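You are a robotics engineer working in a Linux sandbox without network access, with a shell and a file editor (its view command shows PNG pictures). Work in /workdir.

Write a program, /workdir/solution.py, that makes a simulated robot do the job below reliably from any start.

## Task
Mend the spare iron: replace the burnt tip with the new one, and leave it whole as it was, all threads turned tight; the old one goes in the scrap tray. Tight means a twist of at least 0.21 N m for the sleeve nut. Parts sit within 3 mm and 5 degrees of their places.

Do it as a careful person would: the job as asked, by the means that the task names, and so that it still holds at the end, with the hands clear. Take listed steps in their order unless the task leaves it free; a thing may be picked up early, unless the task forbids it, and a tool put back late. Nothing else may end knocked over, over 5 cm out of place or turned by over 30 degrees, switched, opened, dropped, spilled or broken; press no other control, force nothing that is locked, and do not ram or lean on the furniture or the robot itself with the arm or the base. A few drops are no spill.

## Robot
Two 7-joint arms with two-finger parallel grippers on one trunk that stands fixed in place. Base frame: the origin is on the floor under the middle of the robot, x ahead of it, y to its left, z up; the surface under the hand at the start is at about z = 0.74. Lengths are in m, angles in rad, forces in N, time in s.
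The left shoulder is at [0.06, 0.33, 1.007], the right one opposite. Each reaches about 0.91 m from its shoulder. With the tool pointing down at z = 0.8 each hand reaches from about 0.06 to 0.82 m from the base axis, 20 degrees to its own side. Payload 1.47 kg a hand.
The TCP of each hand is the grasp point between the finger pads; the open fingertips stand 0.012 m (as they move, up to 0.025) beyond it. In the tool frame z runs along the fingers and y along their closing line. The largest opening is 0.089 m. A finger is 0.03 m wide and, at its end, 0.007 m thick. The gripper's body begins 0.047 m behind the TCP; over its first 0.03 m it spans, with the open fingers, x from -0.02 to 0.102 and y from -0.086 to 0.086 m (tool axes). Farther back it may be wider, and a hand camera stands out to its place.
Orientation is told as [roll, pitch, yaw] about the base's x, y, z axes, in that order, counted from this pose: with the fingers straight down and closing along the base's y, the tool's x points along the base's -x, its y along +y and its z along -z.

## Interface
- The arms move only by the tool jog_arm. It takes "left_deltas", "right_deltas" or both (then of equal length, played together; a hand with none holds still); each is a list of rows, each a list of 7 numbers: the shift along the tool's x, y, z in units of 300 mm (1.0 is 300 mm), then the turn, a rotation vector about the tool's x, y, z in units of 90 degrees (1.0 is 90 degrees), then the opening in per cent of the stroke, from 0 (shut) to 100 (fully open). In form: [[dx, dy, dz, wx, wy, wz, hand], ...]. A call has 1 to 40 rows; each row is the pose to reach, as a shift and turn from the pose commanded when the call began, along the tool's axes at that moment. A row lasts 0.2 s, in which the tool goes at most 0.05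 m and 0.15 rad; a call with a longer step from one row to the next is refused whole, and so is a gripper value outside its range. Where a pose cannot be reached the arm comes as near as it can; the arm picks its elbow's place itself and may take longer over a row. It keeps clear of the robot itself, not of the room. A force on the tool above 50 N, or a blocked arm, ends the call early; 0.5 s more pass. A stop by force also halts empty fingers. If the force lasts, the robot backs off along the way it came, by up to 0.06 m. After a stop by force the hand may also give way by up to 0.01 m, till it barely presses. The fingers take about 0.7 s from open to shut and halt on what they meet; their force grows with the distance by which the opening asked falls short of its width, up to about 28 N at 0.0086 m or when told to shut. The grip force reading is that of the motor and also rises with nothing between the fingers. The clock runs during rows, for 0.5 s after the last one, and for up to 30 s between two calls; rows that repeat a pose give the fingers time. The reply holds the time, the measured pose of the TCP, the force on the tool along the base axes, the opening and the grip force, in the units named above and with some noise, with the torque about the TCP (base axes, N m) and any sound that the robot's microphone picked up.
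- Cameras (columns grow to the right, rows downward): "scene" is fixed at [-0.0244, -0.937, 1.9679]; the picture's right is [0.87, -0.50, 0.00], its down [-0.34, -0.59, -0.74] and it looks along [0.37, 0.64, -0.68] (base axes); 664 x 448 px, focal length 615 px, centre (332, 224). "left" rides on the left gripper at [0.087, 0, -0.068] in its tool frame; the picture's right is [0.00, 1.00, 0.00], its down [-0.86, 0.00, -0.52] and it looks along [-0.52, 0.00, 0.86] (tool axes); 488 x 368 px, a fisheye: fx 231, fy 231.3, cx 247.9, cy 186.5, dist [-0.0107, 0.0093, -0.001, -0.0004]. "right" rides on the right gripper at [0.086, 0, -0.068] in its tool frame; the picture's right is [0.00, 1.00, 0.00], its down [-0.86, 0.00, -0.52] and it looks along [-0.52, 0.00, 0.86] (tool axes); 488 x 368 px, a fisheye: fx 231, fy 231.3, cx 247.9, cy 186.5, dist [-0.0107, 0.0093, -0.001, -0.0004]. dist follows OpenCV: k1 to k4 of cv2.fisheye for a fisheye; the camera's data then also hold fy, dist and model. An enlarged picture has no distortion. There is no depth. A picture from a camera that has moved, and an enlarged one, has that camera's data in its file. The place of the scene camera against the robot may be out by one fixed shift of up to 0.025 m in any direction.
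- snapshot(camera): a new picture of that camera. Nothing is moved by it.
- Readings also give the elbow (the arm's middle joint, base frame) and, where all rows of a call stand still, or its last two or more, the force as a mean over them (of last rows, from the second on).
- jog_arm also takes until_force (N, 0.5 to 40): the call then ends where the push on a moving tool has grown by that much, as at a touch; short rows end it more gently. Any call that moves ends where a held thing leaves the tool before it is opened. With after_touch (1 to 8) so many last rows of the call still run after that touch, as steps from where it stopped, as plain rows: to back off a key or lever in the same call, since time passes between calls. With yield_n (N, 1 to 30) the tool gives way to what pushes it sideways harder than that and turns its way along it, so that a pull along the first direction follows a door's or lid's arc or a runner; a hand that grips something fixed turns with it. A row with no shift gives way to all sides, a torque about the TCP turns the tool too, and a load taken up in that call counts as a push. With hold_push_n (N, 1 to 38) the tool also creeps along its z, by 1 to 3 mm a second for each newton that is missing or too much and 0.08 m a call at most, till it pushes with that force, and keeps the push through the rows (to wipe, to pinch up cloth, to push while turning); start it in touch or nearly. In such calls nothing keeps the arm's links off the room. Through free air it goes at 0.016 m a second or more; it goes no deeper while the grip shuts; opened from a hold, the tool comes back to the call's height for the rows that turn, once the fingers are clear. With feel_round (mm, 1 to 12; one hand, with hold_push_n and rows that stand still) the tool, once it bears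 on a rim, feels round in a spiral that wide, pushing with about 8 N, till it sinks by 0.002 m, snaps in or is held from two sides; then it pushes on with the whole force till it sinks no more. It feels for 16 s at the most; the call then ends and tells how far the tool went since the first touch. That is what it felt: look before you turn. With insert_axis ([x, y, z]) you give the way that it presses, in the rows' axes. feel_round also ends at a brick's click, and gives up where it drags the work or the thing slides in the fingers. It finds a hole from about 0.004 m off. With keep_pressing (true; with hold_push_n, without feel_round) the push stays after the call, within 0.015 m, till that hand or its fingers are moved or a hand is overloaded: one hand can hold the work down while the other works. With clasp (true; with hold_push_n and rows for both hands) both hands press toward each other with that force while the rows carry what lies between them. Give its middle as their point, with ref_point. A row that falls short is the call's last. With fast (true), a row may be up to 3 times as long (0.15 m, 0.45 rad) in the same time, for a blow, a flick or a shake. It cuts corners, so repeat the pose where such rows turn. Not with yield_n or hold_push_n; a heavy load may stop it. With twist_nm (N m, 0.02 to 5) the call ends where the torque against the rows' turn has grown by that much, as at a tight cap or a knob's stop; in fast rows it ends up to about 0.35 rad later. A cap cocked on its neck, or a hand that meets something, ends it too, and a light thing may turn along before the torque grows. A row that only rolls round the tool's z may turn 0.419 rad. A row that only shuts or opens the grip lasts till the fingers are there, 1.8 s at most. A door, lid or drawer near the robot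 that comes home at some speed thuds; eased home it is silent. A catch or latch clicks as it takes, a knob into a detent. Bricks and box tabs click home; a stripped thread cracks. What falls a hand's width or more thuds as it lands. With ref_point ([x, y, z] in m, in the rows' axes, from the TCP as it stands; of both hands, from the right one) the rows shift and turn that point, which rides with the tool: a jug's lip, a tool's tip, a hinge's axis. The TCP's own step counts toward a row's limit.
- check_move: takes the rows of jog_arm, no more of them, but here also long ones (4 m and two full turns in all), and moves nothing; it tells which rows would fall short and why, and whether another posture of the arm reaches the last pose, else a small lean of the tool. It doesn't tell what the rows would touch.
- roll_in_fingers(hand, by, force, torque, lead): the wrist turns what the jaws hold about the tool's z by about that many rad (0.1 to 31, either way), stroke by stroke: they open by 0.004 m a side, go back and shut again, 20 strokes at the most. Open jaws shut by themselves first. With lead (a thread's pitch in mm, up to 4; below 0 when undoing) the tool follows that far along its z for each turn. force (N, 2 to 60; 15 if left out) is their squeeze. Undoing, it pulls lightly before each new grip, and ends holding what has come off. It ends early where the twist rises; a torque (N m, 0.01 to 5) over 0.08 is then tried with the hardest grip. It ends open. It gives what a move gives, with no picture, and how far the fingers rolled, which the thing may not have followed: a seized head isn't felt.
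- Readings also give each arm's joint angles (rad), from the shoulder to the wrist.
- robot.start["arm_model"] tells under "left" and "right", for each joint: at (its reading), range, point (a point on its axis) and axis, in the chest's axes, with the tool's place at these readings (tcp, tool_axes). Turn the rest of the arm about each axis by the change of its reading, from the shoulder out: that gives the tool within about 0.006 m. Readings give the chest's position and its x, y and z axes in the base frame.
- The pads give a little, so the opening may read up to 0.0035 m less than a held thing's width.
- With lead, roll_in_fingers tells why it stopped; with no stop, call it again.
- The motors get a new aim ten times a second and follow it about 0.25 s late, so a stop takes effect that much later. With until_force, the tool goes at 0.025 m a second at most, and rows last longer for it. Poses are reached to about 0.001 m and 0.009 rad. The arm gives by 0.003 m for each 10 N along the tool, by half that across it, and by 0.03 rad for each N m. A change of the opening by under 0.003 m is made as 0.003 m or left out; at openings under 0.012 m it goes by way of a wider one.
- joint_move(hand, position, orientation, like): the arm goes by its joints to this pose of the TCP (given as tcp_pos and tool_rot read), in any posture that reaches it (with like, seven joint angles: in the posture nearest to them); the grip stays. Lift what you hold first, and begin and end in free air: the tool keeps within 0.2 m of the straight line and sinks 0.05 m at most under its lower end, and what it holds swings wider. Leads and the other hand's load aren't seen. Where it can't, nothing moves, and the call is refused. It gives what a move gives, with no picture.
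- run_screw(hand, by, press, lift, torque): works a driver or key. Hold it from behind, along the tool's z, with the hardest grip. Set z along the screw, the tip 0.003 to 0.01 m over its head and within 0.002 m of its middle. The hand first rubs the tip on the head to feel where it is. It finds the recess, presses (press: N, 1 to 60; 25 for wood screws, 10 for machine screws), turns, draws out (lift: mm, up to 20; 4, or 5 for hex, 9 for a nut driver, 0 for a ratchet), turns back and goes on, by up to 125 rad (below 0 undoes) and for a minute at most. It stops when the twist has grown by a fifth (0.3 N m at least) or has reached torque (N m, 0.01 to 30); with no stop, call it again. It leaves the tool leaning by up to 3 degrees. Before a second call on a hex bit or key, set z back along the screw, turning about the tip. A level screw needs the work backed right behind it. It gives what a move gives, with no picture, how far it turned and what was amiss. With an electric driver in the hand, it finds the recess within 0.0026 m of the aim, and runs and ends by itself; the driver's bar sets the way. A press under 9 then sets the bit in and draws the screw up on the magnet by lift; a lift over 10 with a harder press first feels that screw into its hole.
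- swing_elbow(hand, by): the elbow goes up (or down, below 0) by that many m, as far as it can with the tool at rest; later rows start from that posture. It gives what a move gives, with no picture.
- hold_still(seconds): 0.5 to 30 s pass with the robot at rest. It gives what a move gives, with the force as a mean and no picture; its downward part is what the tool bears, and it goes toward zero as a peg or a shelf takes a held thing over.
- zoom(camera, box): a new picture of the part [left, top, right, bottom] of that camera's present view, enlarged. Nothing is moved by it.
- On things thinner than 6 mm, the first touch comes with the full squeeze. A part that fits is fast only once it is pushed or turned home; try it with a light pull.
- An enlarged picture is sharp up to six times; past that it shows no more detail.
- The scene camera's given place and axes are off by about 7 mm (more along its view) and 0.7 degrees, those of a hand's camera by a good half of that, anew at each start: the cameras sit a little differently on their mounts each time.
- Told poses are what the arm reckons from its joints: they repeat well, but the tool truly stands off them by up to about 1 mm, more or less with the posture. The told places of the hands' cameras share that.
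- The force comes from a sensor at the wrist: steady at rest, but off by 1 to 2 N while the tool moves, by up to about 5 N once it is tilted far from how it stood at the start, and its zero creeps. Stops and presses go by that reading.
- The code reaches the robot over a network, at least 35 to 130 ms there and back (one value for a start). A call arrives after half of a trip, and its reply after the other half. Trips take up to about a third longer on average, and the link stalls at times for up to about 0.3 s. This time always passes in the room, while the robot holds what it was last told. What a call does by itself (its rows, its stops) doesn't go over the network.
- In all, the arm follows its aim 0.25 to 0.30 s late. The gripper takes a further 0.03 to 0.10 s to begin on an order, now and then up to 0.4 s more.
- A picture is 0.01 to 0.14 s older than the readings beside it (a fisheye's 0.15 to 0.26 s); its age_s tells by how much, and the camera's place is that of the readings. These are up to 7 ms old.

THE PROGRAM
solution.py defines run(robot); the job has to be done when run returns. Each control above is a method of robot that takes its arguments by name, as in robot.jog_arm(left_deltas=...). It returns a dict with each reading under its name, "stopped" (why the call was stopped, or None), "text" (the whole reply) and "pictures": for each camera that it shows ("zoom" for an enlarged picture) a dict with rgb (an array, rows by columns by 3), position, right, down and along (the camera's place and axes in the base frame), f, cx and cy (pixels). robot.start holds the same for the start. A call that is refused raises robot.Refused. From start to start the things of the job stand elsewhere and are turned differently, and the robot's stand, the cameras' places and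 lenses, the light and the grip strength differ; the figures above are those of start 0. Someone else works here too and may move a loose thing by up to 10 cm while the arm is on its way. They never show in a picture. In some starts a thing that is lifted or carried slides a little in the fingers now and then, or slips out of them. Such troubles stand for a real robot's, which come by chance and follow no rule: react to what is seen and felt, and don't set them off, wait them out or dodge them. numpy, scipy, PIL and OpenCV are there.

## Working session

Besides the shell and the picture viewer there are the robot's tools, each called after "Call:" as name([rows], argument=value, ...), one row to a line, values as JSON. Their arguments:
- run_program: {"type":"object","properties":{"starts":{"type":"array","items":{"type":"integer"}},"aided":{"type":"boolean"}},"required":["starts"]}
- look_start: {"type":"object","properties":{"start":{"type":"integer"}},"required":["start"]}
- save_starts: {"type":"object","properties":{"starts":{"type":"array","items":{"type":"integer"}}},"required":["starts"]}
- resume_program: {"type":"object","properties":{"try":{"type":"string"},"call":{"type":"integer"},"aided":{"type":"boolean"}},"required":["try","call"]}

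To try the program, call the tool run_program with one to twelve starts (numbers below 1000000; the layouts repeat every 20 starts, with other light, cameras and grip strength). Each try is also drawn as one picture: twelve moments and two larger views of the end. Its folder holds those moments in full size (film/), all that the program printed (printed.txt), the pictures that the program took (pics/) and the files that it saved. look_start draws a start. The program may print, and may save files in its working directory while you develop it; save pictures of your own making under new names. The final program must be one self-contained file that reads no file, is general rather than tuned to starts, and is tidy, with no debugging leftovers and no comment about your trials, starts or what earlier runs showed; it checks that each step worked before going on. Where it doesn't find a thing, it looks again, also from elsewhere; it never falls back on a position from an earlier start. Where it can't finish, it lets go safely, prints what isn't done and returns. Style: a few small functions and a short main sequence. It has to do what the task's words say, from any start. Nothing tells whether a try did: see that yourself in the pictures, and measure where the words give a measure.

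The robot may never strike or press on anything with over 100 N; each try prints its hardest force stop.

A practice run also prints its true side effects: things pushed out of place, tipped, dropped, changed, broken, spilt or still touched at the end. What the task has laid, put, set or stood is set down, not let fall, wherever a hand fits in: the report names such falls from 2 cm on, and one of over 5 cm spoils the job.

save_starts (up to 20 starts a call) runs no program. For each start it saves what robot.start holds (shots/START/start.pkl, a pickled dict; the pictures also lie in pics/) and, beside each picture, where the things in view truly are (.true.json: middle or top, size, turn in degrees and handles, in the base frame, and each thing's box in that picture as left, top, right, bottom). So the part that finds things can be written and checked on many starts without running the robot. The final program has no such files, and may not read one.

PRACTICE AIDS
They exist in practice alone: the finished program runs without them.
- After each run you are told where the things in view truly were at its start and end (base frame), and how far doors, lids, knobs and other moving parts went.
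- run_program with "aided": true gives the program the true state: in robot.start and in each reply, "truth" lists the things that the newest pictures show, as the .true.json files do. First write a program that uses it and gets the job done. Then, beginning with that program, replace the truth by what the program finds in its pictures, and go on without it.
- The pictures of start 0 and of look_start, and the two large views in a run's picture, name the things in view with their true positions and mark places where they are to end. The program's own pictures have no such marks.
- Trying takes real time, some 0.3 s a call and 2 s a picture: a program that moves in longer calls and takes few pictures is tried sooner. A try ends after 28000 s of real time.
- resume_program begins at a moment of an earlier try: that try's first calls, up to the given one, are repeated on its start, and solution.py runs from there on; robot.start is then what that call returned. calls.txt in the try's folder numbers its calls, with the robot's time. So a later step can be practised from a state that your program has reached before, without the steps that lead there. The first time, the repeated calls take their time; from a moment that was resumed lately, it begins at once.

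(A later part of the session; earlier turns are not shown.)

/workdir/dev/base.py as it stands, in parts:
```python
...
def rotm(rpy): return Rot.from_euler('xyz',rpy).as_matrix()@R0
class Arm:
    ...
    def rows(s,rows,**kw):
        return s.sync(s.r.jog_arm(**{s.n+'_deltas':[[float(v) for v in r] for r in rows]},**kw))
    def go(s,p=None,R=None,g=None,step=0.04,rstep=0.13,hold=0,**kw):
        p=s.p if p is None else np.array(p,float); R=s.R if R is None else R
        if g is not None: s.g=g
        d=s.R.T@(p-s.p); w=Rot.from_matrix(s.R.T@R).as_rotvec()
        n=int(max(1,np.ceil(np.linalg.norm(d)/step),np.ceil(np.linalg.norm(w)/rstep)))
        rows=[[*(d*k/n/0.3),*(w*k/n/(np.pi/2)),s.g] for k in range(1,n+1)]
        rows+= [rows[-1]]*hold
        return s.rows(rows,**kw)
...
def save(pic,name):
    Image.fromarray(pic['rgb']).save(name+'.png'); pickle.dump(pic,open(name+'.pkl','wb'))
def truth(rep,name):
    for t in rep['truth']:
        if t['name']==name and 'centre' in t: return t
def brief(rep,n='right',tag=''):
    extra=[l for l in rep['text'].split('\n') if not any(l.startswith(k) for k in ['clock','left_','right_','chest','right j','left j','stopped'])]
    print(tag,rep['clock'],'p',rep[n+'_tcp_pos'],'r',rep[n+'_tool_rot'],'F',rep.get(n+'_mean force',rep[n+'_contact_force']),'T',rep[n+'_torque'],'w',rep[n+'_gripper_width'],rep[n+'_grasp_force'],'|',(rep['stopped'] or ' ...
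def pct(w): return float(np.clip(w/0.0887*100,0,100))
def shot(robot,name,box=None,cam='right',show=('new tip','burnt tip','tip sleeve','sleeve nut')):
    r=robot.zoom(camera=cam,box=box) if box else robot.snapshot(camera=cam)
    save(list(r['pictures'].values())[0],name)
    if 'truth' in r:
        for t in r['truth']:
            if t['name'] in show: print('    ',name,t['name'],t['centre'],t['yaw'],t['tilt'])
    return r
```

```bash
cd /workdir; cat runs/006_start0/printed.txt; tail -2 runs/006_start0/calls.txt
```

```text
 270.2 p [0.5049, 0.0399, 0.9102] r [0.003, -0.002, 0.0] F [0.0, -0.4, -0.2] T [0.05, -0.01, 0.0] w 0.0107 27.5 |  []
   fine 0 [ 0.6  0.1 -0.2] 0.0045
   fine 1 [-0.5  0.   0. ] 0.005
   fine 2 [ 0.  -0.6 -0.2] 0.0063
   fine 3 [-0.4  0.8 -0.1] 0.005
try 0 0 275.6 p [0.5048, 0.0401, 0.8994] r [0.003, -0.002, 0.0] F [0.0, -0.7, -0.5] T [0.05, 0.06, -0.01] w 0.0107 28.0 | stopped in row 4 (right hand): the force on the tool changed by as much as was asked; the commanded pose now lies on the row's line, as far along as the tool got []
feel 284.6 p [0.5044, 0.0393, 0.8678] r [0.014, -0.004, 0.003] F [-0.57, -1.33, 4.08] T [0.03, -0.03, -0.01] w 0.0107 27.7 | stopped in row 3 (right hand): it sank and bears again, or is held from two sides; the commanded pose is now the measured one ['the right tool went since the first touch: [-0.0005, -0.0006, 0.0]']
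     d0_0 burnt tip [0.505, 0.04, 0.861] -88.0 1
 286.2 p [0.5044, 0.0388, 0.9053] r [0.014, -0.002, 0.003] F [-0.2, -0.4, -0.5] T [0.05, -0.02, -0.01] w 0.0107 28.0 |  []
   fine 0 [-0.3  0.6  0.1] 0.0058
   fine 1 [ 0.8 -0.2 -0.1] 0.0081
   fine 2 [-0.7 -0.4  0.1] 0.0081
   fine 3 [ 0.   0.2 -0.1] 0.0074
try -0.0007 0 291.5 p [0.505, 0.0402, 0.8998] r [0.002, 0.002, -0.002] F [-0.4, -1.1, -0.5] T [0.05, 0.02, 0.01] w 0.0107 28.1 | stopped in row 4 (right hand): the force on the tool changed by as much as was asked; the commanded pose now lies on the row's line, as far along as the tool got []
feel 299.6 p [0.5045, 0.0394, 0.8678] r [0.007, -0.007, 0.0] F [-0.5, -1.2, 3.52] T [0.03, -0.01, 0.0] w 0.0107 27.9 | stopped in row 3 (right hand): it sank and bears again, or is held from two sides; the commanded pose is now the measured one ['the right tool went since the first touch: [-0.0004, -0.0006, 0.0]']
     d-0.0007_0 burnt tip [0.505, 0.04, 0.861] -88.0 0
 301.2 p [0.5042, 0.0393, 0.9054] r [0.007, -0.007, 0.0] F [-0.3, -0.4, -0.4] T [0.06, -0.03, -0.01] w 0.0107 27.2 |  []
   fine 0 [-0.4  0.   0.1] 0.002
   fine 1 [-0.4  0.   0.2] 0.004
   fine 2 [1.1 0.4 0. ] 0.0064
   fine 3 [-0.2 -0.4 -0.8] 0.0094
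try 0.001 0 306.6 p [0.5052, 0.0399, 0.9001] r [0.0, -0.002, 0.0] F [-0.6, -0.4, 0.1] T [0.04, 0.01, 0.01] w 0.0107 27.1 | stopped in row 4 (right hand): the force on the tool changed by as much as was asked; the commanded pose now lies on the row's line, as far along as the tool got []
feel 311.0 p [0.5049, 0.0395, 0.8679] r [-0.002, -0.002, -0.002] F [-1.07, -0.57, 1.66] T [0.03, -0.03, 0.0] w 0.0107 28.1 | stopped in row 3 (right hand): it sank and bears again, or is held from two sides; the commanded pose is now the measured one ['the right tool went since the first touch: [-0.0004, -0.0005, -0.032]']
     d0.001_0 burnt tip [0.505, 0.04, 0.861] -88.0 0
 312.7 p [0.5048, 0.0397, 0.9053] r [0.0, -0.004, 0.0] F [0.0, -0.5, -0.5] T [0.06, -0.01, 0.0] w 0.0107 28.0 |  []
   fine 0 [-0.1  0.1 -0.1] 0.0028
try 0 0.002 315.0 p [0.5051, 0.0412, 0.9009] r [-0.002, -0.002, 0.0] F [0.1, -0.8, 0.5] T [-0.01, 0.06, 0.0] w 0.0107 27.3 | stopped in row 4 (right hand): the force on the tool changed by as much as was asked; the commanded pose now lies on the row's line, as far along as the tool got []
feel 319.9 p [0.5045, 0.04, 0.8679] r [-0.002, -0.002, 0.0] F [-0.44, -1.49, 1.98] T [0.02, 0.02, 0.01] w 0.0107 27.6 | stopped in row 3 (right hand): it sank and bears again, or is held from two sides; the commanded pose is now the measured one ['the right tool went since the first touch: [-0.0007, -0.0012, -0.0328]']
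     d0_0.002 burnt tip [0.505, 0.04, 0.861] -88.0 0
 321.6 p [0.5043, 0.0398, 0.9046] r [0.0, -0.002, 0.0] F [0.2, -0.4, -0.4] T [0.04, 0.03, 0.0] w 0.0107 28.1 |  []
   fine 0 [0.4 0.2 0.8] 0.004
   fine 1 [ 0.3  0.1 -0.7] 0.002
   fine 2 [-0.2 -0.5  0.5] 0.0042
   fine 3 [-0.5  0.5 -0.7] 0.0045
try -0.002 -0.002 326.8 p [0.5027, 0.0385, 0.902] r [0.0, -0.004, -0.002] F [0.2, -0.5, 0.2] T [0.11, -0.07, 0.0] w 0.0107 28.2 | stopped in row 3 (right hand): the force on the tool changed by as much as was asked; the commanded pose now lies on the row's line, as far along as the tool got []
feel 338.0 p [0.5047, 0.0402, 0.8678] r [-0.009, 0.0, -0.002] F [2.26, 1.25, 3.04] T [0.05, -0.02, -0.01] w 0.0107 28.0 | stopped in row 3 (right hand): it sank and bears again, or is held from two sides; the commanded pose is now the measured one ['the right tool went since the first touch: [0.0004, 0.0007, 0.0]']
     d-0.002_-0.002 burnt tip [0.505, 0.04, 0.861] -88.0 0
 339.6 p [0.5047, 0.0403, 0.9049] r [-0.009, 0.0, -0.002] F [-0.1, -0.4, -0.7] T [0.04, -0.01, -0.02] w 0.0107 27.6 |  []
   fine 0 [ 0.7 -0.1 -0.2] 0.0054
   fine 1 [0.1 0.4 0.1] 0.0037
   fine 2 [0.1 0.5 0. ] 0.0037
   fine 3 [-0.5 -0.7 -0.5] 0.0082
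yield 0.001 0 346.7 p [0.5052, 0.04, 0.8931] r [-0.009, 0.004, -0.002] F [-1.0, -0.3, 0.0] T [0.09, 0.04, -0.01] w 0.0107 27.6 |  []
 347.7 p [0.5059, 0.0404, 0.905] r [-0.009, 0.004, -0.002] F [0.0, -0.4, -0.6] T [0.05, 0.01, 0.0] w 0.0107 28.0 |  []
   fine 0 [-0.6  0.  -0.6] 0.0028
   fine 1 [ 0.1 -0.7  0. ] 0.0076
   fine 2 [0.2 0.8 0. ] 0.0028
   fine 3 [-0.5 -0.1 -0.2] 0.002
yield 0 0.002 354.6 p [0.5053, 0.0419, 0.9012] r [-0.008, 0.002, 0.007] F [-0.7, -1.2, 0.4] T [-0.03, 0.0, 0.0] w 0.0107 28.3 | stopped in row 12 (right hand): the force on the tool changed by as much as was asked; the commanded pose now lies on the row's line, as far along as the tool got []
 355.4 p [0.5051, 0.0422, 0.9052] r [-0.007, 0.0, 0.009] F [0.2, -0.4, -0.6] T [0.03, 0.03, 0.0] w 0.0107 26.9 |  []
103 354.6 s jog_arm
104 355.4 s jog_arm
```

```bash
cd /workdir; python3 -c "
import pickle
for s in range(20):
    st=pickle.load(open(f'shots/{s}/start.pkl','rb')); print(s,st['right_joint angles'],st['left_joint angles'])
"; cat dev/base.py > solution.py; cat >> solution.py <<'E'
def spin(a,ang,g,step=0.41,**kw):
    n=int(np.ceil(abs(ang)/step))
    return a.rows([[0,0,0,0,0,ang*k/n/(np.pi/2),g] for k in range(1,n+1)],**kw)
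def run(robot):
    r=robot.hold_still(seconds=0.5); robot.start.update(r)
    a=Arm(robot,'right'); a.g=0
    X,Y=0.505,0.04
    brief(r); print(r['right_joint angles'])
    op=pct(0.038); weak=pct(0.026)
    for i in range(9):
        brief(a.rows([[0,0,0.0007/0.3,0,0,0,0 if i==0 else weak]]),tag='grip')
        r=spin(a,4.6,0 if i==0 else weak,twist_nm=0.12); brief(r,tag='turn'); print(r['right_joint angles'])
        if i<2 or r['stopped']: shot(robot,f'n{i}',[168,140,328,300],show=['sleeve nut'])
        if r['stopped']: break
        a.rows([[0,0,0,0,0,0,op]])
        brief(spin(a,-4.6,op),tag='back')
    brief(a.rows([[0,0,0,0,0,0,0]]),tag='grip')
    for i in range(16):
        r=a.rows([[0,0,0,0,0,0.04/(np.pi/2),0]]*3); brief(r,tag='tight')
        if abs(r['right_torque'][2])>0.45: break
    shot(robot,f'n_end',[168,140,328,300],show=['sleeve nut'])
E
```

```text
0 [0.604, -0.119, -0.091, 1.922, -0.01, 1.339, -2.625] [1.45, -0.665, -0.843, 2.154, -0.483, 1.478, -2.368]
1 [1.452, -0.468, -0.84, 2.012, -0.346, 1.461, -2.435] [0.81, -0.482, -0.222, 2.086, -0.101, 1.527, -2.524]
2 [1.311, -0.747, -0.679, 2.025, -0.445, 1.723, -2.44] [0.871, -0.272, -0.202, 1.85, -0.054, 1.559, -2.464]
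3 [1.351, -0.639, -0.785, 2.166, -0.44, 1.47, -2.417] [0.89, -0.302, -0.225, 1.855, -0.068, 1.583, -2.47]
4 [0.74, -0.23, -0.068, 1.948, -0.016, 1.424, -2.466] [0.965, -0.447, -0.508, 2.08, -0.213, 1.461, -2.621]
5 [1.45, -0.489, -0.855, 2.075, -0.367, 1.412, -2.424] [1.056, -0.611, -0.4, 2.091, -0.223, 1.625, -2.435]
6 [1.107, -0.579, -0.426, 2.046, -0.229, 1.632, -2.412] [0.508, 0.021, 0.079, 1.539, -0.003, 1.583, -2.555]
7 [1.133, -0.604, -0.435, 2.009, -0.244, 1.689, -2.405] [0.895, -0.305, -0.236, 1.815, -0.07, 1.623, -2.475]
8 [1.105, -0.665, -0.433, 2.124, -0.262, 1.634, -2.403] [0.925, -0.349, -0.269, 1.859, -0.091, 1.62, -2.475]
9 [0.78, -0.265, -0.12, 1.944, -0.031, 1.463, -2.473] [1.337, -0.719, -0.724, 2.082, -0.452, 1.632, -2.423]
10 [1.422, -0.538, -0.841, 2.121, -0.4, 1.41, -2.417] [0.888, -0.293, -0.227, 1.801, -0.066, 1.625, -2.475]
11 [1.269, -0.812, -0.682, 2.149, -0.478, 1.665, -2.433] [0.737, -0.244, -0.075, 1.899, -0.017, 1.487, -2.477]
12 [1.004, -0.393, -0.34, 2.053, -0.129, 1.463, -2.44] [-0.529, -0.279, -0.288, 2.058, -0.079, 1.353, 2.353]
13 [1.211, -0.492, -0.48, 1.911, -0.222, 1.67, -2.382] [1.094, -0.422, -0.401, 1.899, -0.161, 1.634, -2.426]
14 [0.925, -0.169, -0.403, 1.937, -0.07, 1.363, -2.599] [1.077, -0.463, -0.393, 1.925, -0.173, 1.644, -2.433]
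15 [1.655, -0.597, -0.942, 1.988, -0.473, 1.538, -2.318] [0.897, -0.59, -0.297, 2.021, -0.166, 1.689, -2.513]
16 [0.649, -0.141, 0.068, 1.962, 0.009, 1.319, -2.431] [1.108, -0.738, -0.41, 2.046, -0.278, 1.782, -2.405]
17 [0.75, -0.236, -0.091, 1.78, -0.023, 1.593, -2.48] [0.963, -0.426, -0.312, 1.932, -0.129, 1.618, -2.47]
18 [1.005, -0.396, -0.337, 1.873, -0.129, 1.646, -2.459] [1.461, -0.668, -0.831, 2.108, -0.476, 1.527, -2.368]
19 [0.632, -0.168, 0.051, 1.761, 0.009, 1.546, -2.459] [0.668, -0.595, -0.356, 2.227, -0.199, 1.484, -2.752]
```

Call:
resume_program(try="005_start0", call=105, aided=true)

```text
start 0: the program ran to its end; ended at 427 s after 56 calls; force stops 0; side effects: iron nut is still touched; iron tip burnt was dropped, not set down; picture: runs/007_start0/film.png
truly, at the start (base frame, m): new tip middle [0.552, -0.034, 0.783], turned -87.0 degrees; tip sleeve middle [0.505, 0.04, 0.851], turned -90.0 degrees; sleeve nut middle [0.505, 0.04, 0.829], turned -90.0 degrees; burnt tip middle [0.505, 0.04, 0.861], turned -90.0 degrees; scrap tray top [0.47, 0.178, 0.744], turned -90.0 degrees; scrap tray middle [0.47, 0.178, 0.753], turned -90.0 degrees; power supply switch middle [0.578, -0.23, 0.782], turned to -12.0 degrees (shut -12.0, open 12.0); black plug middle [0.518, -0.259, 0.746], turned -90.0 degrees; tip stand middle [0.592, -0.031, 0.751], turned 3.0 degrees; black test lead middle [0.416, -0.29, 0.743]; power supply middle [0.65, -0.278, 0.792], turned -90.0 degrees; black plug middle [0.524, -0.321, 0.746], turned -90.0 degrees; red plug middle [0.525, -0.382, 0.746], turned -90.0 degrees; red test lead middle [0.417, -0.412, 0.743]; leaflet middle [0.792, 0.052, 0.873], turned -89.0 degrees
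truly, at the end (base frame, m): new tip middle [0.552, -0.034, 0.783], turned -87.0 degrees; tip sleeve middle [0.505, 0.04, 0.85], turned -90.0 degrees; sleeve nut middle [0.505, 0.04, 0.829], turned -137.0 degrees; burnt tip middle [0.568, 0.061, 0.746], turned 80.0 degrees; scrap tray top [0.47, 0.178, 0.744], turned -90.0 degrees; tip stand middle [0.592, -0.031, 0.751], turned 3.0 degrees; scrap tray middle [0.47, 0.178, 0.753], turned -90.0 degrees; leaflet middle [0.792, 0.052, 0.873], turned -89.0 degrees; power supply switch middle [0.578, -0.23, 0.782], turned to -12.0 degrees (shut -12.0, open 12.0); black plug middle [0.518, -0.259, 0.746], turned -90.0 degrees; power supply middle [0.65, -0.278, 0.792], turned -90.0 degrees; black test lead middle [0.416, -0.29, 0.743]; black plug middle [0.524, -0.321, 0.746], turned -90.0 degrees; red plug middle [0.525, -0.382, 0.746], turned -90.0 degrees
truly, parts that move: power supply switch turns from -12 (shut) to 12 (open) degrees: -12 at the start, -12 to -12 on the way, -12 at the end
002, 0.002, -1.827] F [-0.8, -0.4, 0.5] T [0.06, 0.0, -0.02] w 0.0293 9.2 | stopped in row 6 (right hand): the torque grew by the amount asked; the commanded pose is now the measured one []
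[0.393, 0.511, 0.353, 1.733, -0.209, 0.934, -0.487]
     n8 sleeve nut [0.505, 0.04, 0.829] -118.0 0
grip 408.1 p [0.5049, 0.0403, 0.8491] r [-0.001, 0.002, -1.826] F [-0.45, -0.61, 0.14] T [0.08, -0.03, 0.01] w 0.0293 26.7 |  []
tight 409.3 p [0.5049, 0.0403, 0.8491] r [-0.002, 0.002, -1.859] F [-0.28, -0.63, -0.29] T [0.04, -0.05, 0.12] w 0.0293 26.9 |  []
tight 410.5 p [0.5049, 0.0403, 0.8491] r [-0.002, 0.002, -1.904] F [-0.13, -0.93, -0.24] T [0.09, -0.06, 0.13] w 0.0293 26.6 |  []
tight 411.7 p [0.5049, 0.0403, 0.8491] r [-0.002, 0.001, -1.937] F [0.01, -0.54, -0.13] T [0.02, -0.05, 0.21] w 0.0293 26.8 |  []
tight 412.9 p [0.5049, 0.0403, 0.849] r [-0.002, 0.002, -1.981] F [0.13, -0.32, -0.12] T [0.04, -0.03, 0.19] w 0.0293 27.4 |  []
tight 414.1 p [0.5049, 0.0402, 0.849] r [-0.002, 0.002, -2.016] F [0.48, -0.56, 0.17] T [0.04, 0.01, 0.24] w 0.0293 26.9 |  []
tight 415.2 p [0.5049, 0.0402, 0.849] r [0.0, 0.002, -2.056] F [0.06, -0.78, 0.09] T [0.02, -0.03, 0.32] w 0.0293 27.2 |  []
tight 416.5 p [0.5049, 0.0403, 0.849] r [0.0, 0.002, -2.096] F [-0.22, -0.53, 0.14] T [-0.07, -0.17, 0.25] w 0.0293 27.1 |  []
tight 417.7 p [0.505, 0.0403, 0.849] r [0.0, 0.001, -2.133] F [0.2, -0.71, -0.08] T [0.14, 0.02, 0.4] w 0.0293 27.1 |  []
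tight 418.9 p [0.505, 0.0404, 0.849] r [0.0, 0.002, -2.173] F [0.45, -0.48, 0.01] T [0.05, -0.02, 0.45] w 0.0293 27.6 |  []
tight 420.1 p [0.5051, 0.0404, 0.849] r [0.0, 0.002, -2.215] F [0.42, -0.18, -0.27] T [-0.07, -0.06, 0.21] w 0.0296 28.0 |  []
tight 421.3 p [0.5052, 0.0404, 0.849] r [0.0, 0.002, -2.255] F [0.28, -0.55, -0.31] T [-0.04, -0.07, 0.31] w 0.0296 28.2 |  []
tight 422.5 p [0.5052, 0.0404, 0.8489] r [0.0, 0.001, -2.297] F [-0.27, -0.45, -0.27] T [0.1, 0.0, 0.29] w 0.0299 27.7 |  []
tight 423.7 p [0.5052, 0.0404, 0.8489] r [0.0, 0.002, -2.335] F [0.15, -0.29, 0.01] T [0.1, 0.06, 0.13] w 0.0299 28.1 |  []
tight 424.9 p [0.5052, 0.0404, 0.8489] r [0.0, 0.002, -2.381] F [0.17, -0.63, 0.07] T [0.16, 0.11, 0.21] w 0.0299 28.2 |  []
tight 426.1 p [0.5053, 0.0405, 0.8489] r [0.0, 0.002, -2.419] F [0.09, -0.59, -0.15] T [0.13, 0.03, 0.19] w 0.0299 27.6 |  []
tight 427.3 p [0.5053, 0.0404, 0.8488] r [-0.002, 0.002, -2.459] F [-0.22, -0.5, 0.13] T [0.02, -0.08, 0.0] w 0.0299 27.8 |  []
     n_end sleeve nut [0.505, 0.04, 0.829] -137.0 0
```

```bash
cd /workdir; head -c 7000 runs/007_start0/printed.txt; tail -2 runs/007_start0/calls.txt
```

```text
 338.1 p [0.5048, 0.0398, 0.8555] r [0.0, -0.002, 0.0] F [0.18, -0.53, 0.02] T [0.03, -0.02, 0.0] w 0.0299 27.6 |  []
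[0.101, 0.595, 0.716, 1.714, -0.454, 1.004, -2.159]
grip 338.9 p [0.5048, 0.0398, 0.8555] r [0.0, -0.002, 0.0] F [0.1, -0.4, 0.0] T [0.03, -0.01, 0.0] w 0.0299 28.1 |  []
turn 341.9 p [0.5048, 0.04, 0.8551] r [0.0, 0.0, 1.683] F [-0.6, -0.3, -0.1] T [0.05, -0.01, -0.01] w 0.0299 27.7 |  []
[0.77, 0.478, -0.089, 1.731, 0.051, 0.935, 2.119]
     n0 sleeve nut [0.505, 0.04, 0.834] 5.0 0
back 346.1 p [0.5052, 0.04, 0.8541] r [-0.002, -0.005, 0.004] F [-0.8, -0.4, 0.1] T [0.05, -0.11, 0.0] w 0.038 0.0 |  []
grip 347.1 p [0.5053, 0.04, 0.8546] r [-0.002, -0.005, 0.002] F [-1.1, -1.6, 2.0] T [0.05, -0.04, -0.01] w 0.0299 10.3 |  []
turn 350.1 p [0.5049, 0.0401, 0.8538] r [0.0, 0.0, 1.681] F [-0.5, -0.6, -0.3] T [0.02, -0.02, 0.02] w 0.0296 10.8 |  []
[0.778, 0.482, -0.099, 1.73, 0.058, 0.934, 2.117]
     n1 sleeve nut [0.505, 0.04, 0.833] 103.0 0
back 354.2 p [0.5054, 0.0405, 0.8543] r [-0.003, -0.005, 0.002] F [-0.4, -0.1, -0.3] T [0.01, -0.05, -0.01] w 0.0383 0.1 |  []
grip 355.2 p [0.5055, 0.04, 0.8543] r [-0.001, 0.0, 0.002] F [-0.9, -1.3, 2.2] T [-0.02, -0.02, -0.02] w 0.0293 8.0 |  []
turn 358.6 p [0.5046, 0.0404, 0.8532] r [-0.002, 0.004, 1.679] F [-2.7, 0.6, 0.1] T [0.13, 0.07, 0.0] w 0.0287 7.8 |  []
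[0.789, 0.483, -0.108, 1.73, 0.059, 0.934, 2.121]
back 362.8 p [0.5051, 0.0402, 0.8535] r [0.004, -0.005, 0.002] F [-0.1, -0.5, -0.4] T [0.06, 0.0, -0.01] w 0.0377 0.1 |  []
grip 363.8 p [0.5052, 0.0396, 0.8533] r [0.002, -0.005, 0.0] F [-0.9, -0.9, 2.0] T [-0.04, -0.01, -0.01] w 0.0296 9.6 |  []
turn 366.8 p [0.5048, 0.0401, 0.8525] r [0.0, 0.0, 1.683] F [0.1, 0.1, 0.3] T [0.0, 0.04, -0.02] w 0.0296 9.2 |  []
[0.791, 0.483, -0.113, 1.733, 0.066, 0.93, 2.11]
back 370.9 p [0.5048, 0.04, 0.8523] r [0.0, 0.002, 0.002] F [0.0, -0.3, 0.2] T [0.03, 0.0, -0.02] w 0.0383 0.0 |  []
grip 371.9 p [0.5048, 0.0399, 0.8528] r [0.0, 0.002, 0.002] F [-0.4, -1.2, 2.3] T [0.01, 0.06, -0.02] w 0.0299 10.3 |  []
turn 375.3 p [0.5048, 0.0397, 0.8521] r [0.0, -0.002, 1.679] F [-0.3, -0.3, -0.2] T [0.08, -0.02, -0.02] w 0.0299 11.4 |  []
[0.792, 0.482, -0.115, 1.737, 0.07, 0.925, 2.11]
back 379.7 p [0.5043, 0.04, 0.8519] r [-0.002, -0.004, 0.004] F [-0.7, -0.8, 0.1] T [0.08, -0.09, 0.0] w 0.0377 0.0 |  []
grip 380.7 p [0.5049, 0.0397, 0.8525] r [-0.002, -0.005, 0.004] F [-0.7, -0.9, 2.5] T [-0.03, -0.05, 0.01] w 0.0299 11.4 |  []
turn 383.7 p [0.5049, 0.0401, 0.8517] r [0.0, -0.002, 1.681] F [-0.7, -0.2, 0.4] T [0.0, 0.01, 0.02] w 0.0299 10.8 |  []
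[0.794, 0.483, -0.119, 1.735, 0.07, 0.927, 2.11]
back 387.7 p [0.5051, 0.0404, 0.8516] r [0.0, -0.007, 0.001] F [-0.4, -0.3, 0.0] T [0.03, -0.04, 0.0] w 0.0383 0.0 |  []
grip 388.7 p [0.5052, 0.04, 0.8514] r [0.0, 0.0, -0.003] F [-0.5, -1.4, 1.9] T [-0.04, -0.02, -0.03] w 0.0293 8.4 |  []
turn 391.7 p [0.5047, 0.0405, 0.8502] r [0.0, -0.003, 1.681] F [-2.7, 0.2, 0.0] T [0.09, -0.16, 0.01] w 0.0293 7.3 |  []
[0.796, 0.485, -0.12, 1.737, 0.073, 0.923, 2.107]
back 395.9 p [0.5048, 0.0398, 0.8503] r [0.0, -0.005, 0.0] F [-0.3, -0.3, 0.2] T [0.02, -0.03, -0.01] w 0.0377 0.0 |  []
grip 396.9 p [0.5049, 0.0398, 0.8504] r [-0.002, -0.005, -0.002] F [0.0, -0.9, 0.6] T [0.03, 0.0, -0.01] w 0.0296 9.5 |  []
turn 399.8 p [0.5048, 0.0401, 0.8495] r [0.0, -0.002, 1.677] F [-0.2, -0.1, 0.0] T [-0.02, 0.01, -0.04] w 0.0296 10.4 |  []
[0.799, 0.487, -0.124, 1.735, 0.073, 0.923, 2.11]
back 403.9 p [0.5041, 0.0401, 0.8491] r [0.0, 0.0, 0.007] F [-0.4, -0.3, -0.5] T [0.03, -0.06, -0.02] w 0.0383 0.1 |  []
grip 404.8 p [0.5052, 0.0398, 0.8503] r [0.002, -0.002, -0.003] F [-0.6, -0.8, 1.9] T [0.04, -0.01, -0.01] w 0.0299 11.1 |  []
turn 406.9 p [0.5049, 0.0403, 0.849] r [-0.002, 0.002, -1.827] F [-0.8, -0.4, 0.5] T [0.06, 0.0, -0.02] w 0.0293 9.2 | stopped in row 6 (right hand): the torque grew by the amount asked; the commanded pose is now the measured one []
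[0.393, 0.511, 0.353, 1.733, -0.209, 0.934, -0.487]
     n8 sleeve nut [0.505, 0.04, 0.829] -118.0 0
grip 408.1 p [0.5049, 0.0403, 0.8491] r [-0.001, 0.002, -1.826] F [-0.45, -0.61, 0.14] T [0.08, -0.03, 0.01] w 0.0293 26.7 |  []
tight 409.3 p [0.5049, 0.0403, 0.8491] r [-0.002, 0.002, -1.859] F [-0.28, -0.63, -0.29] T [0.04, -0.05, 0.12] w 0.0293 26.9 |  []
tight 410.5 p [0.5049, 0.0403, 0.8491] r [-0.002, 0.002, -1.904] F [-0.13, -0.93, -0.24] T [0.09, -0.06, 0.13] w 0.0293 26.6 |  []
tight 411.7 p [0.5049, 0.0403, 0.8491] r [-0.002, 0.001, -1.937] F [0.01, -0.54, -0.13] T [0.02, -0.05, 0.21] w 0.0293 26.8 |  []
tight 412.9 p [0.5049, 0.0403, 0.849] r [-0.002, 0.002, -1.981] F [0.13, -0.32, -0.12] T [0.04, -0.03, 0.19] w 0.0293 27.4 |  []
tight 414.1 p [0.5049, 0.0402, 0.849] r [-0.002, 0.002, -2.016] F [0.48, -0.56, 0.17] T [0.04, 0.01, 0.24] w 0.0293 26.9 |  []
tight 415.2 p [0.5049, 0.0402, 0.849] r [0.0, 0.002, -2.056] F [0.06, -0.78, 0.09] T [0.02, -0.03, 0.32] w 0.0293 27.2 |  []
tight 416.5 p [0.5049, 0.0403, 0.849] r [0.0, 0.002, -2.096] F [-0.22, -0.53, 0.14] T [-0.07, -0.17, 0.25] w 0.0293 27.1 |  []
tight 417.7 p [0.505, 0.0403, 0.849] r [0.0, 0.001, -2.133] F [0.2, -0.71, -0.08] T [0.14, 0.02, 0.4] w 0.0293 27.1 |  []
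tight 418.9 p [0.505, 0.0404, 0.849] r [0.0, 0.002, -2.173] F [0.45, -0.48, 0.01] T [0.05, -0.02, 0.45] w 0.0293 27.6 |  []
tight 420.1 p [0.5051, 0.0404, 0.849] r [0.0, 0.002, -2.215] F [0.42, -0.18, -0.27] T [-0.07, -0.06, 0.21] w 0.0296 28.0 |  []
tight 421.3 p [0.5052, 0.0404, 0.849] r [0.0, 0.002, -2.255] F [0.28, -0.55, -0.31] T [-0.04, -0.07, 0.31] w 0.0296 28.2 |  []
tight 422.5 p [0.5052, 0.0404, 0.8489] r [0.0, 0.001, -2.297] F [-0.27, -0.45, -0.27] T [0.1, 0.0, 0.29] w 0.0299 27.7 |  []
tight 423.7 p [0.5052, 0.0404, 0.8489] r [0.0, 0.002, -2.335] F [0.15, -0.29, 0.01] T [0.1, 0.06, 0.13] w 0.0299 28.1 |  []
tight 424.9 p [0.5052, 0.0404, 0.8489] r [0.0, 0.002, -2.381] F [0.17, -0.63, 0.07] T [0.16, 0.11, 0.21] w 0.0299 28.2 |  []
tight 426.1 p [0.5053, 0.0405, 0.8489] r [0.0, 0.002, -2.419] F [0.09, -0.59, -0.15] T [0.13, 0.03, 0.19] w 0.0299 27.6 |  []
tight 427.3 p [0.5053, 0.0404, 0.8488] r [-0.002, 0.002, -2.459] F [-0.22, -0.5, 0.13] T [0.02, -0.08, 0.0] w 0.0299 27.8 |  []
     n_end sleeve nut [0.505, 0.04, 0.829] -137.0 0
160 427.3 s jog_arm
161 427.4 s zoom
```

```bash
cd /workdir; cat dev/base.py > solution.py; cat >> solution.py <<'E'
def zoom_at(robot,a,point,half,name):
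    c=a.p+a.R@np.array([0.086,0,-0.068]); A=np.array([[0,1,0],[-.856,0,-.517],[-.517,0,.856]])@a.R.T
    q=A@(np.array(point)-c); r=np.hypot(q[0],q[1]); th=np.arctan2(r,q[2])
    u,v=247.9+231*th*q[0]/r,186.5+231*th*q[1]/r
    h=max(41,231*half/np.linalg.norm(q))
    box=[int(max(0,u-h)),int(max(0,v-h)),int(min(488,u+h)),int(min(368,v+h))]
    r=robot.zoom(camera='right',box=box); pic=r['pictures']['zoom']; pic['tcp']=r['right_tcp_pos']; pic['rot']=r['right_tool_rot']; pic['truth']=r['truth']; pic['box']=box
    save(pic,name)
def snap(robot,name):
    r=robot.snapshot(camera='right'); pic=r['pictures']['right']; pic['tcp']=r['right_tcp_pos']; pic['rot']=r['right_tool_rot']; pic['truth']=r['truth']
    save(pic,name); return r
def spin(a,ang,g,step=0.41,**kw):
    n=int(np.ceil(abs(ang)/step))
    rows=[[0,0,0,0,0,ang*k/n/(np.pi/2),g] for k in range(1,n+1)]
    return a.rows(rows+[rows[-1]]*2,**kw)
def run(robot):
    a=Arm(robot,'right'); l=Arm(robot,'left')
    l.go([0.25,0.45,1.13])
    a.go([0.42,-0.15,1.08],rotm([0,0,0]),hold=2); snap(robot,'s0')
    a.go([0.42,0.05,1.08],rotm([0,0,0]),hold=2); r=snap(robot,'s1')
    X,Y,_=truth(r,'sleeve nut')['centre']
    a.go([X,Y,1.02],rotm([0,0,0]),hold=2); zoom_at(robot,a,[X,Y,0.84],0.06,'i_hi')
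    a.go([X,Y,0.915],rotm([0,0,0]),hold=2); zoom_at(robot,a,[X,Y,0.85],0.05,'i0'); snap(robot,'w0')
    for k in (1,2,3):
        spin(a,1.57,100); zoom_at(robot,a,[X,Y,0.85],0.05,f'i{k}'); snap(robot,f'w{k}')
    spin(a,-4.71,100)
    t=truth(r,'new tip')['centre']; s=truth(r,'tip stand')['centre']
    a.go([t[0],t[1],0.93],rotm([0,0,0]),hold=2); zoom_at(robot,a,[s[0],s[1],0.76],0.085,'t0'); zoom_at(robot,a,t,0.045,'t0z')
    spin(a,1.57,100); zoom_at(robot,a,t,0.045,'t1z')
    spin(a,-1.57,100)
    t=truth(r,'scrap tray')['centre']
    brief(a.go([t[0],t[1],0.93],rotm([0,0,0]),hold=2)); snap(robot,'tr')
E
```

```text
(no output)
```

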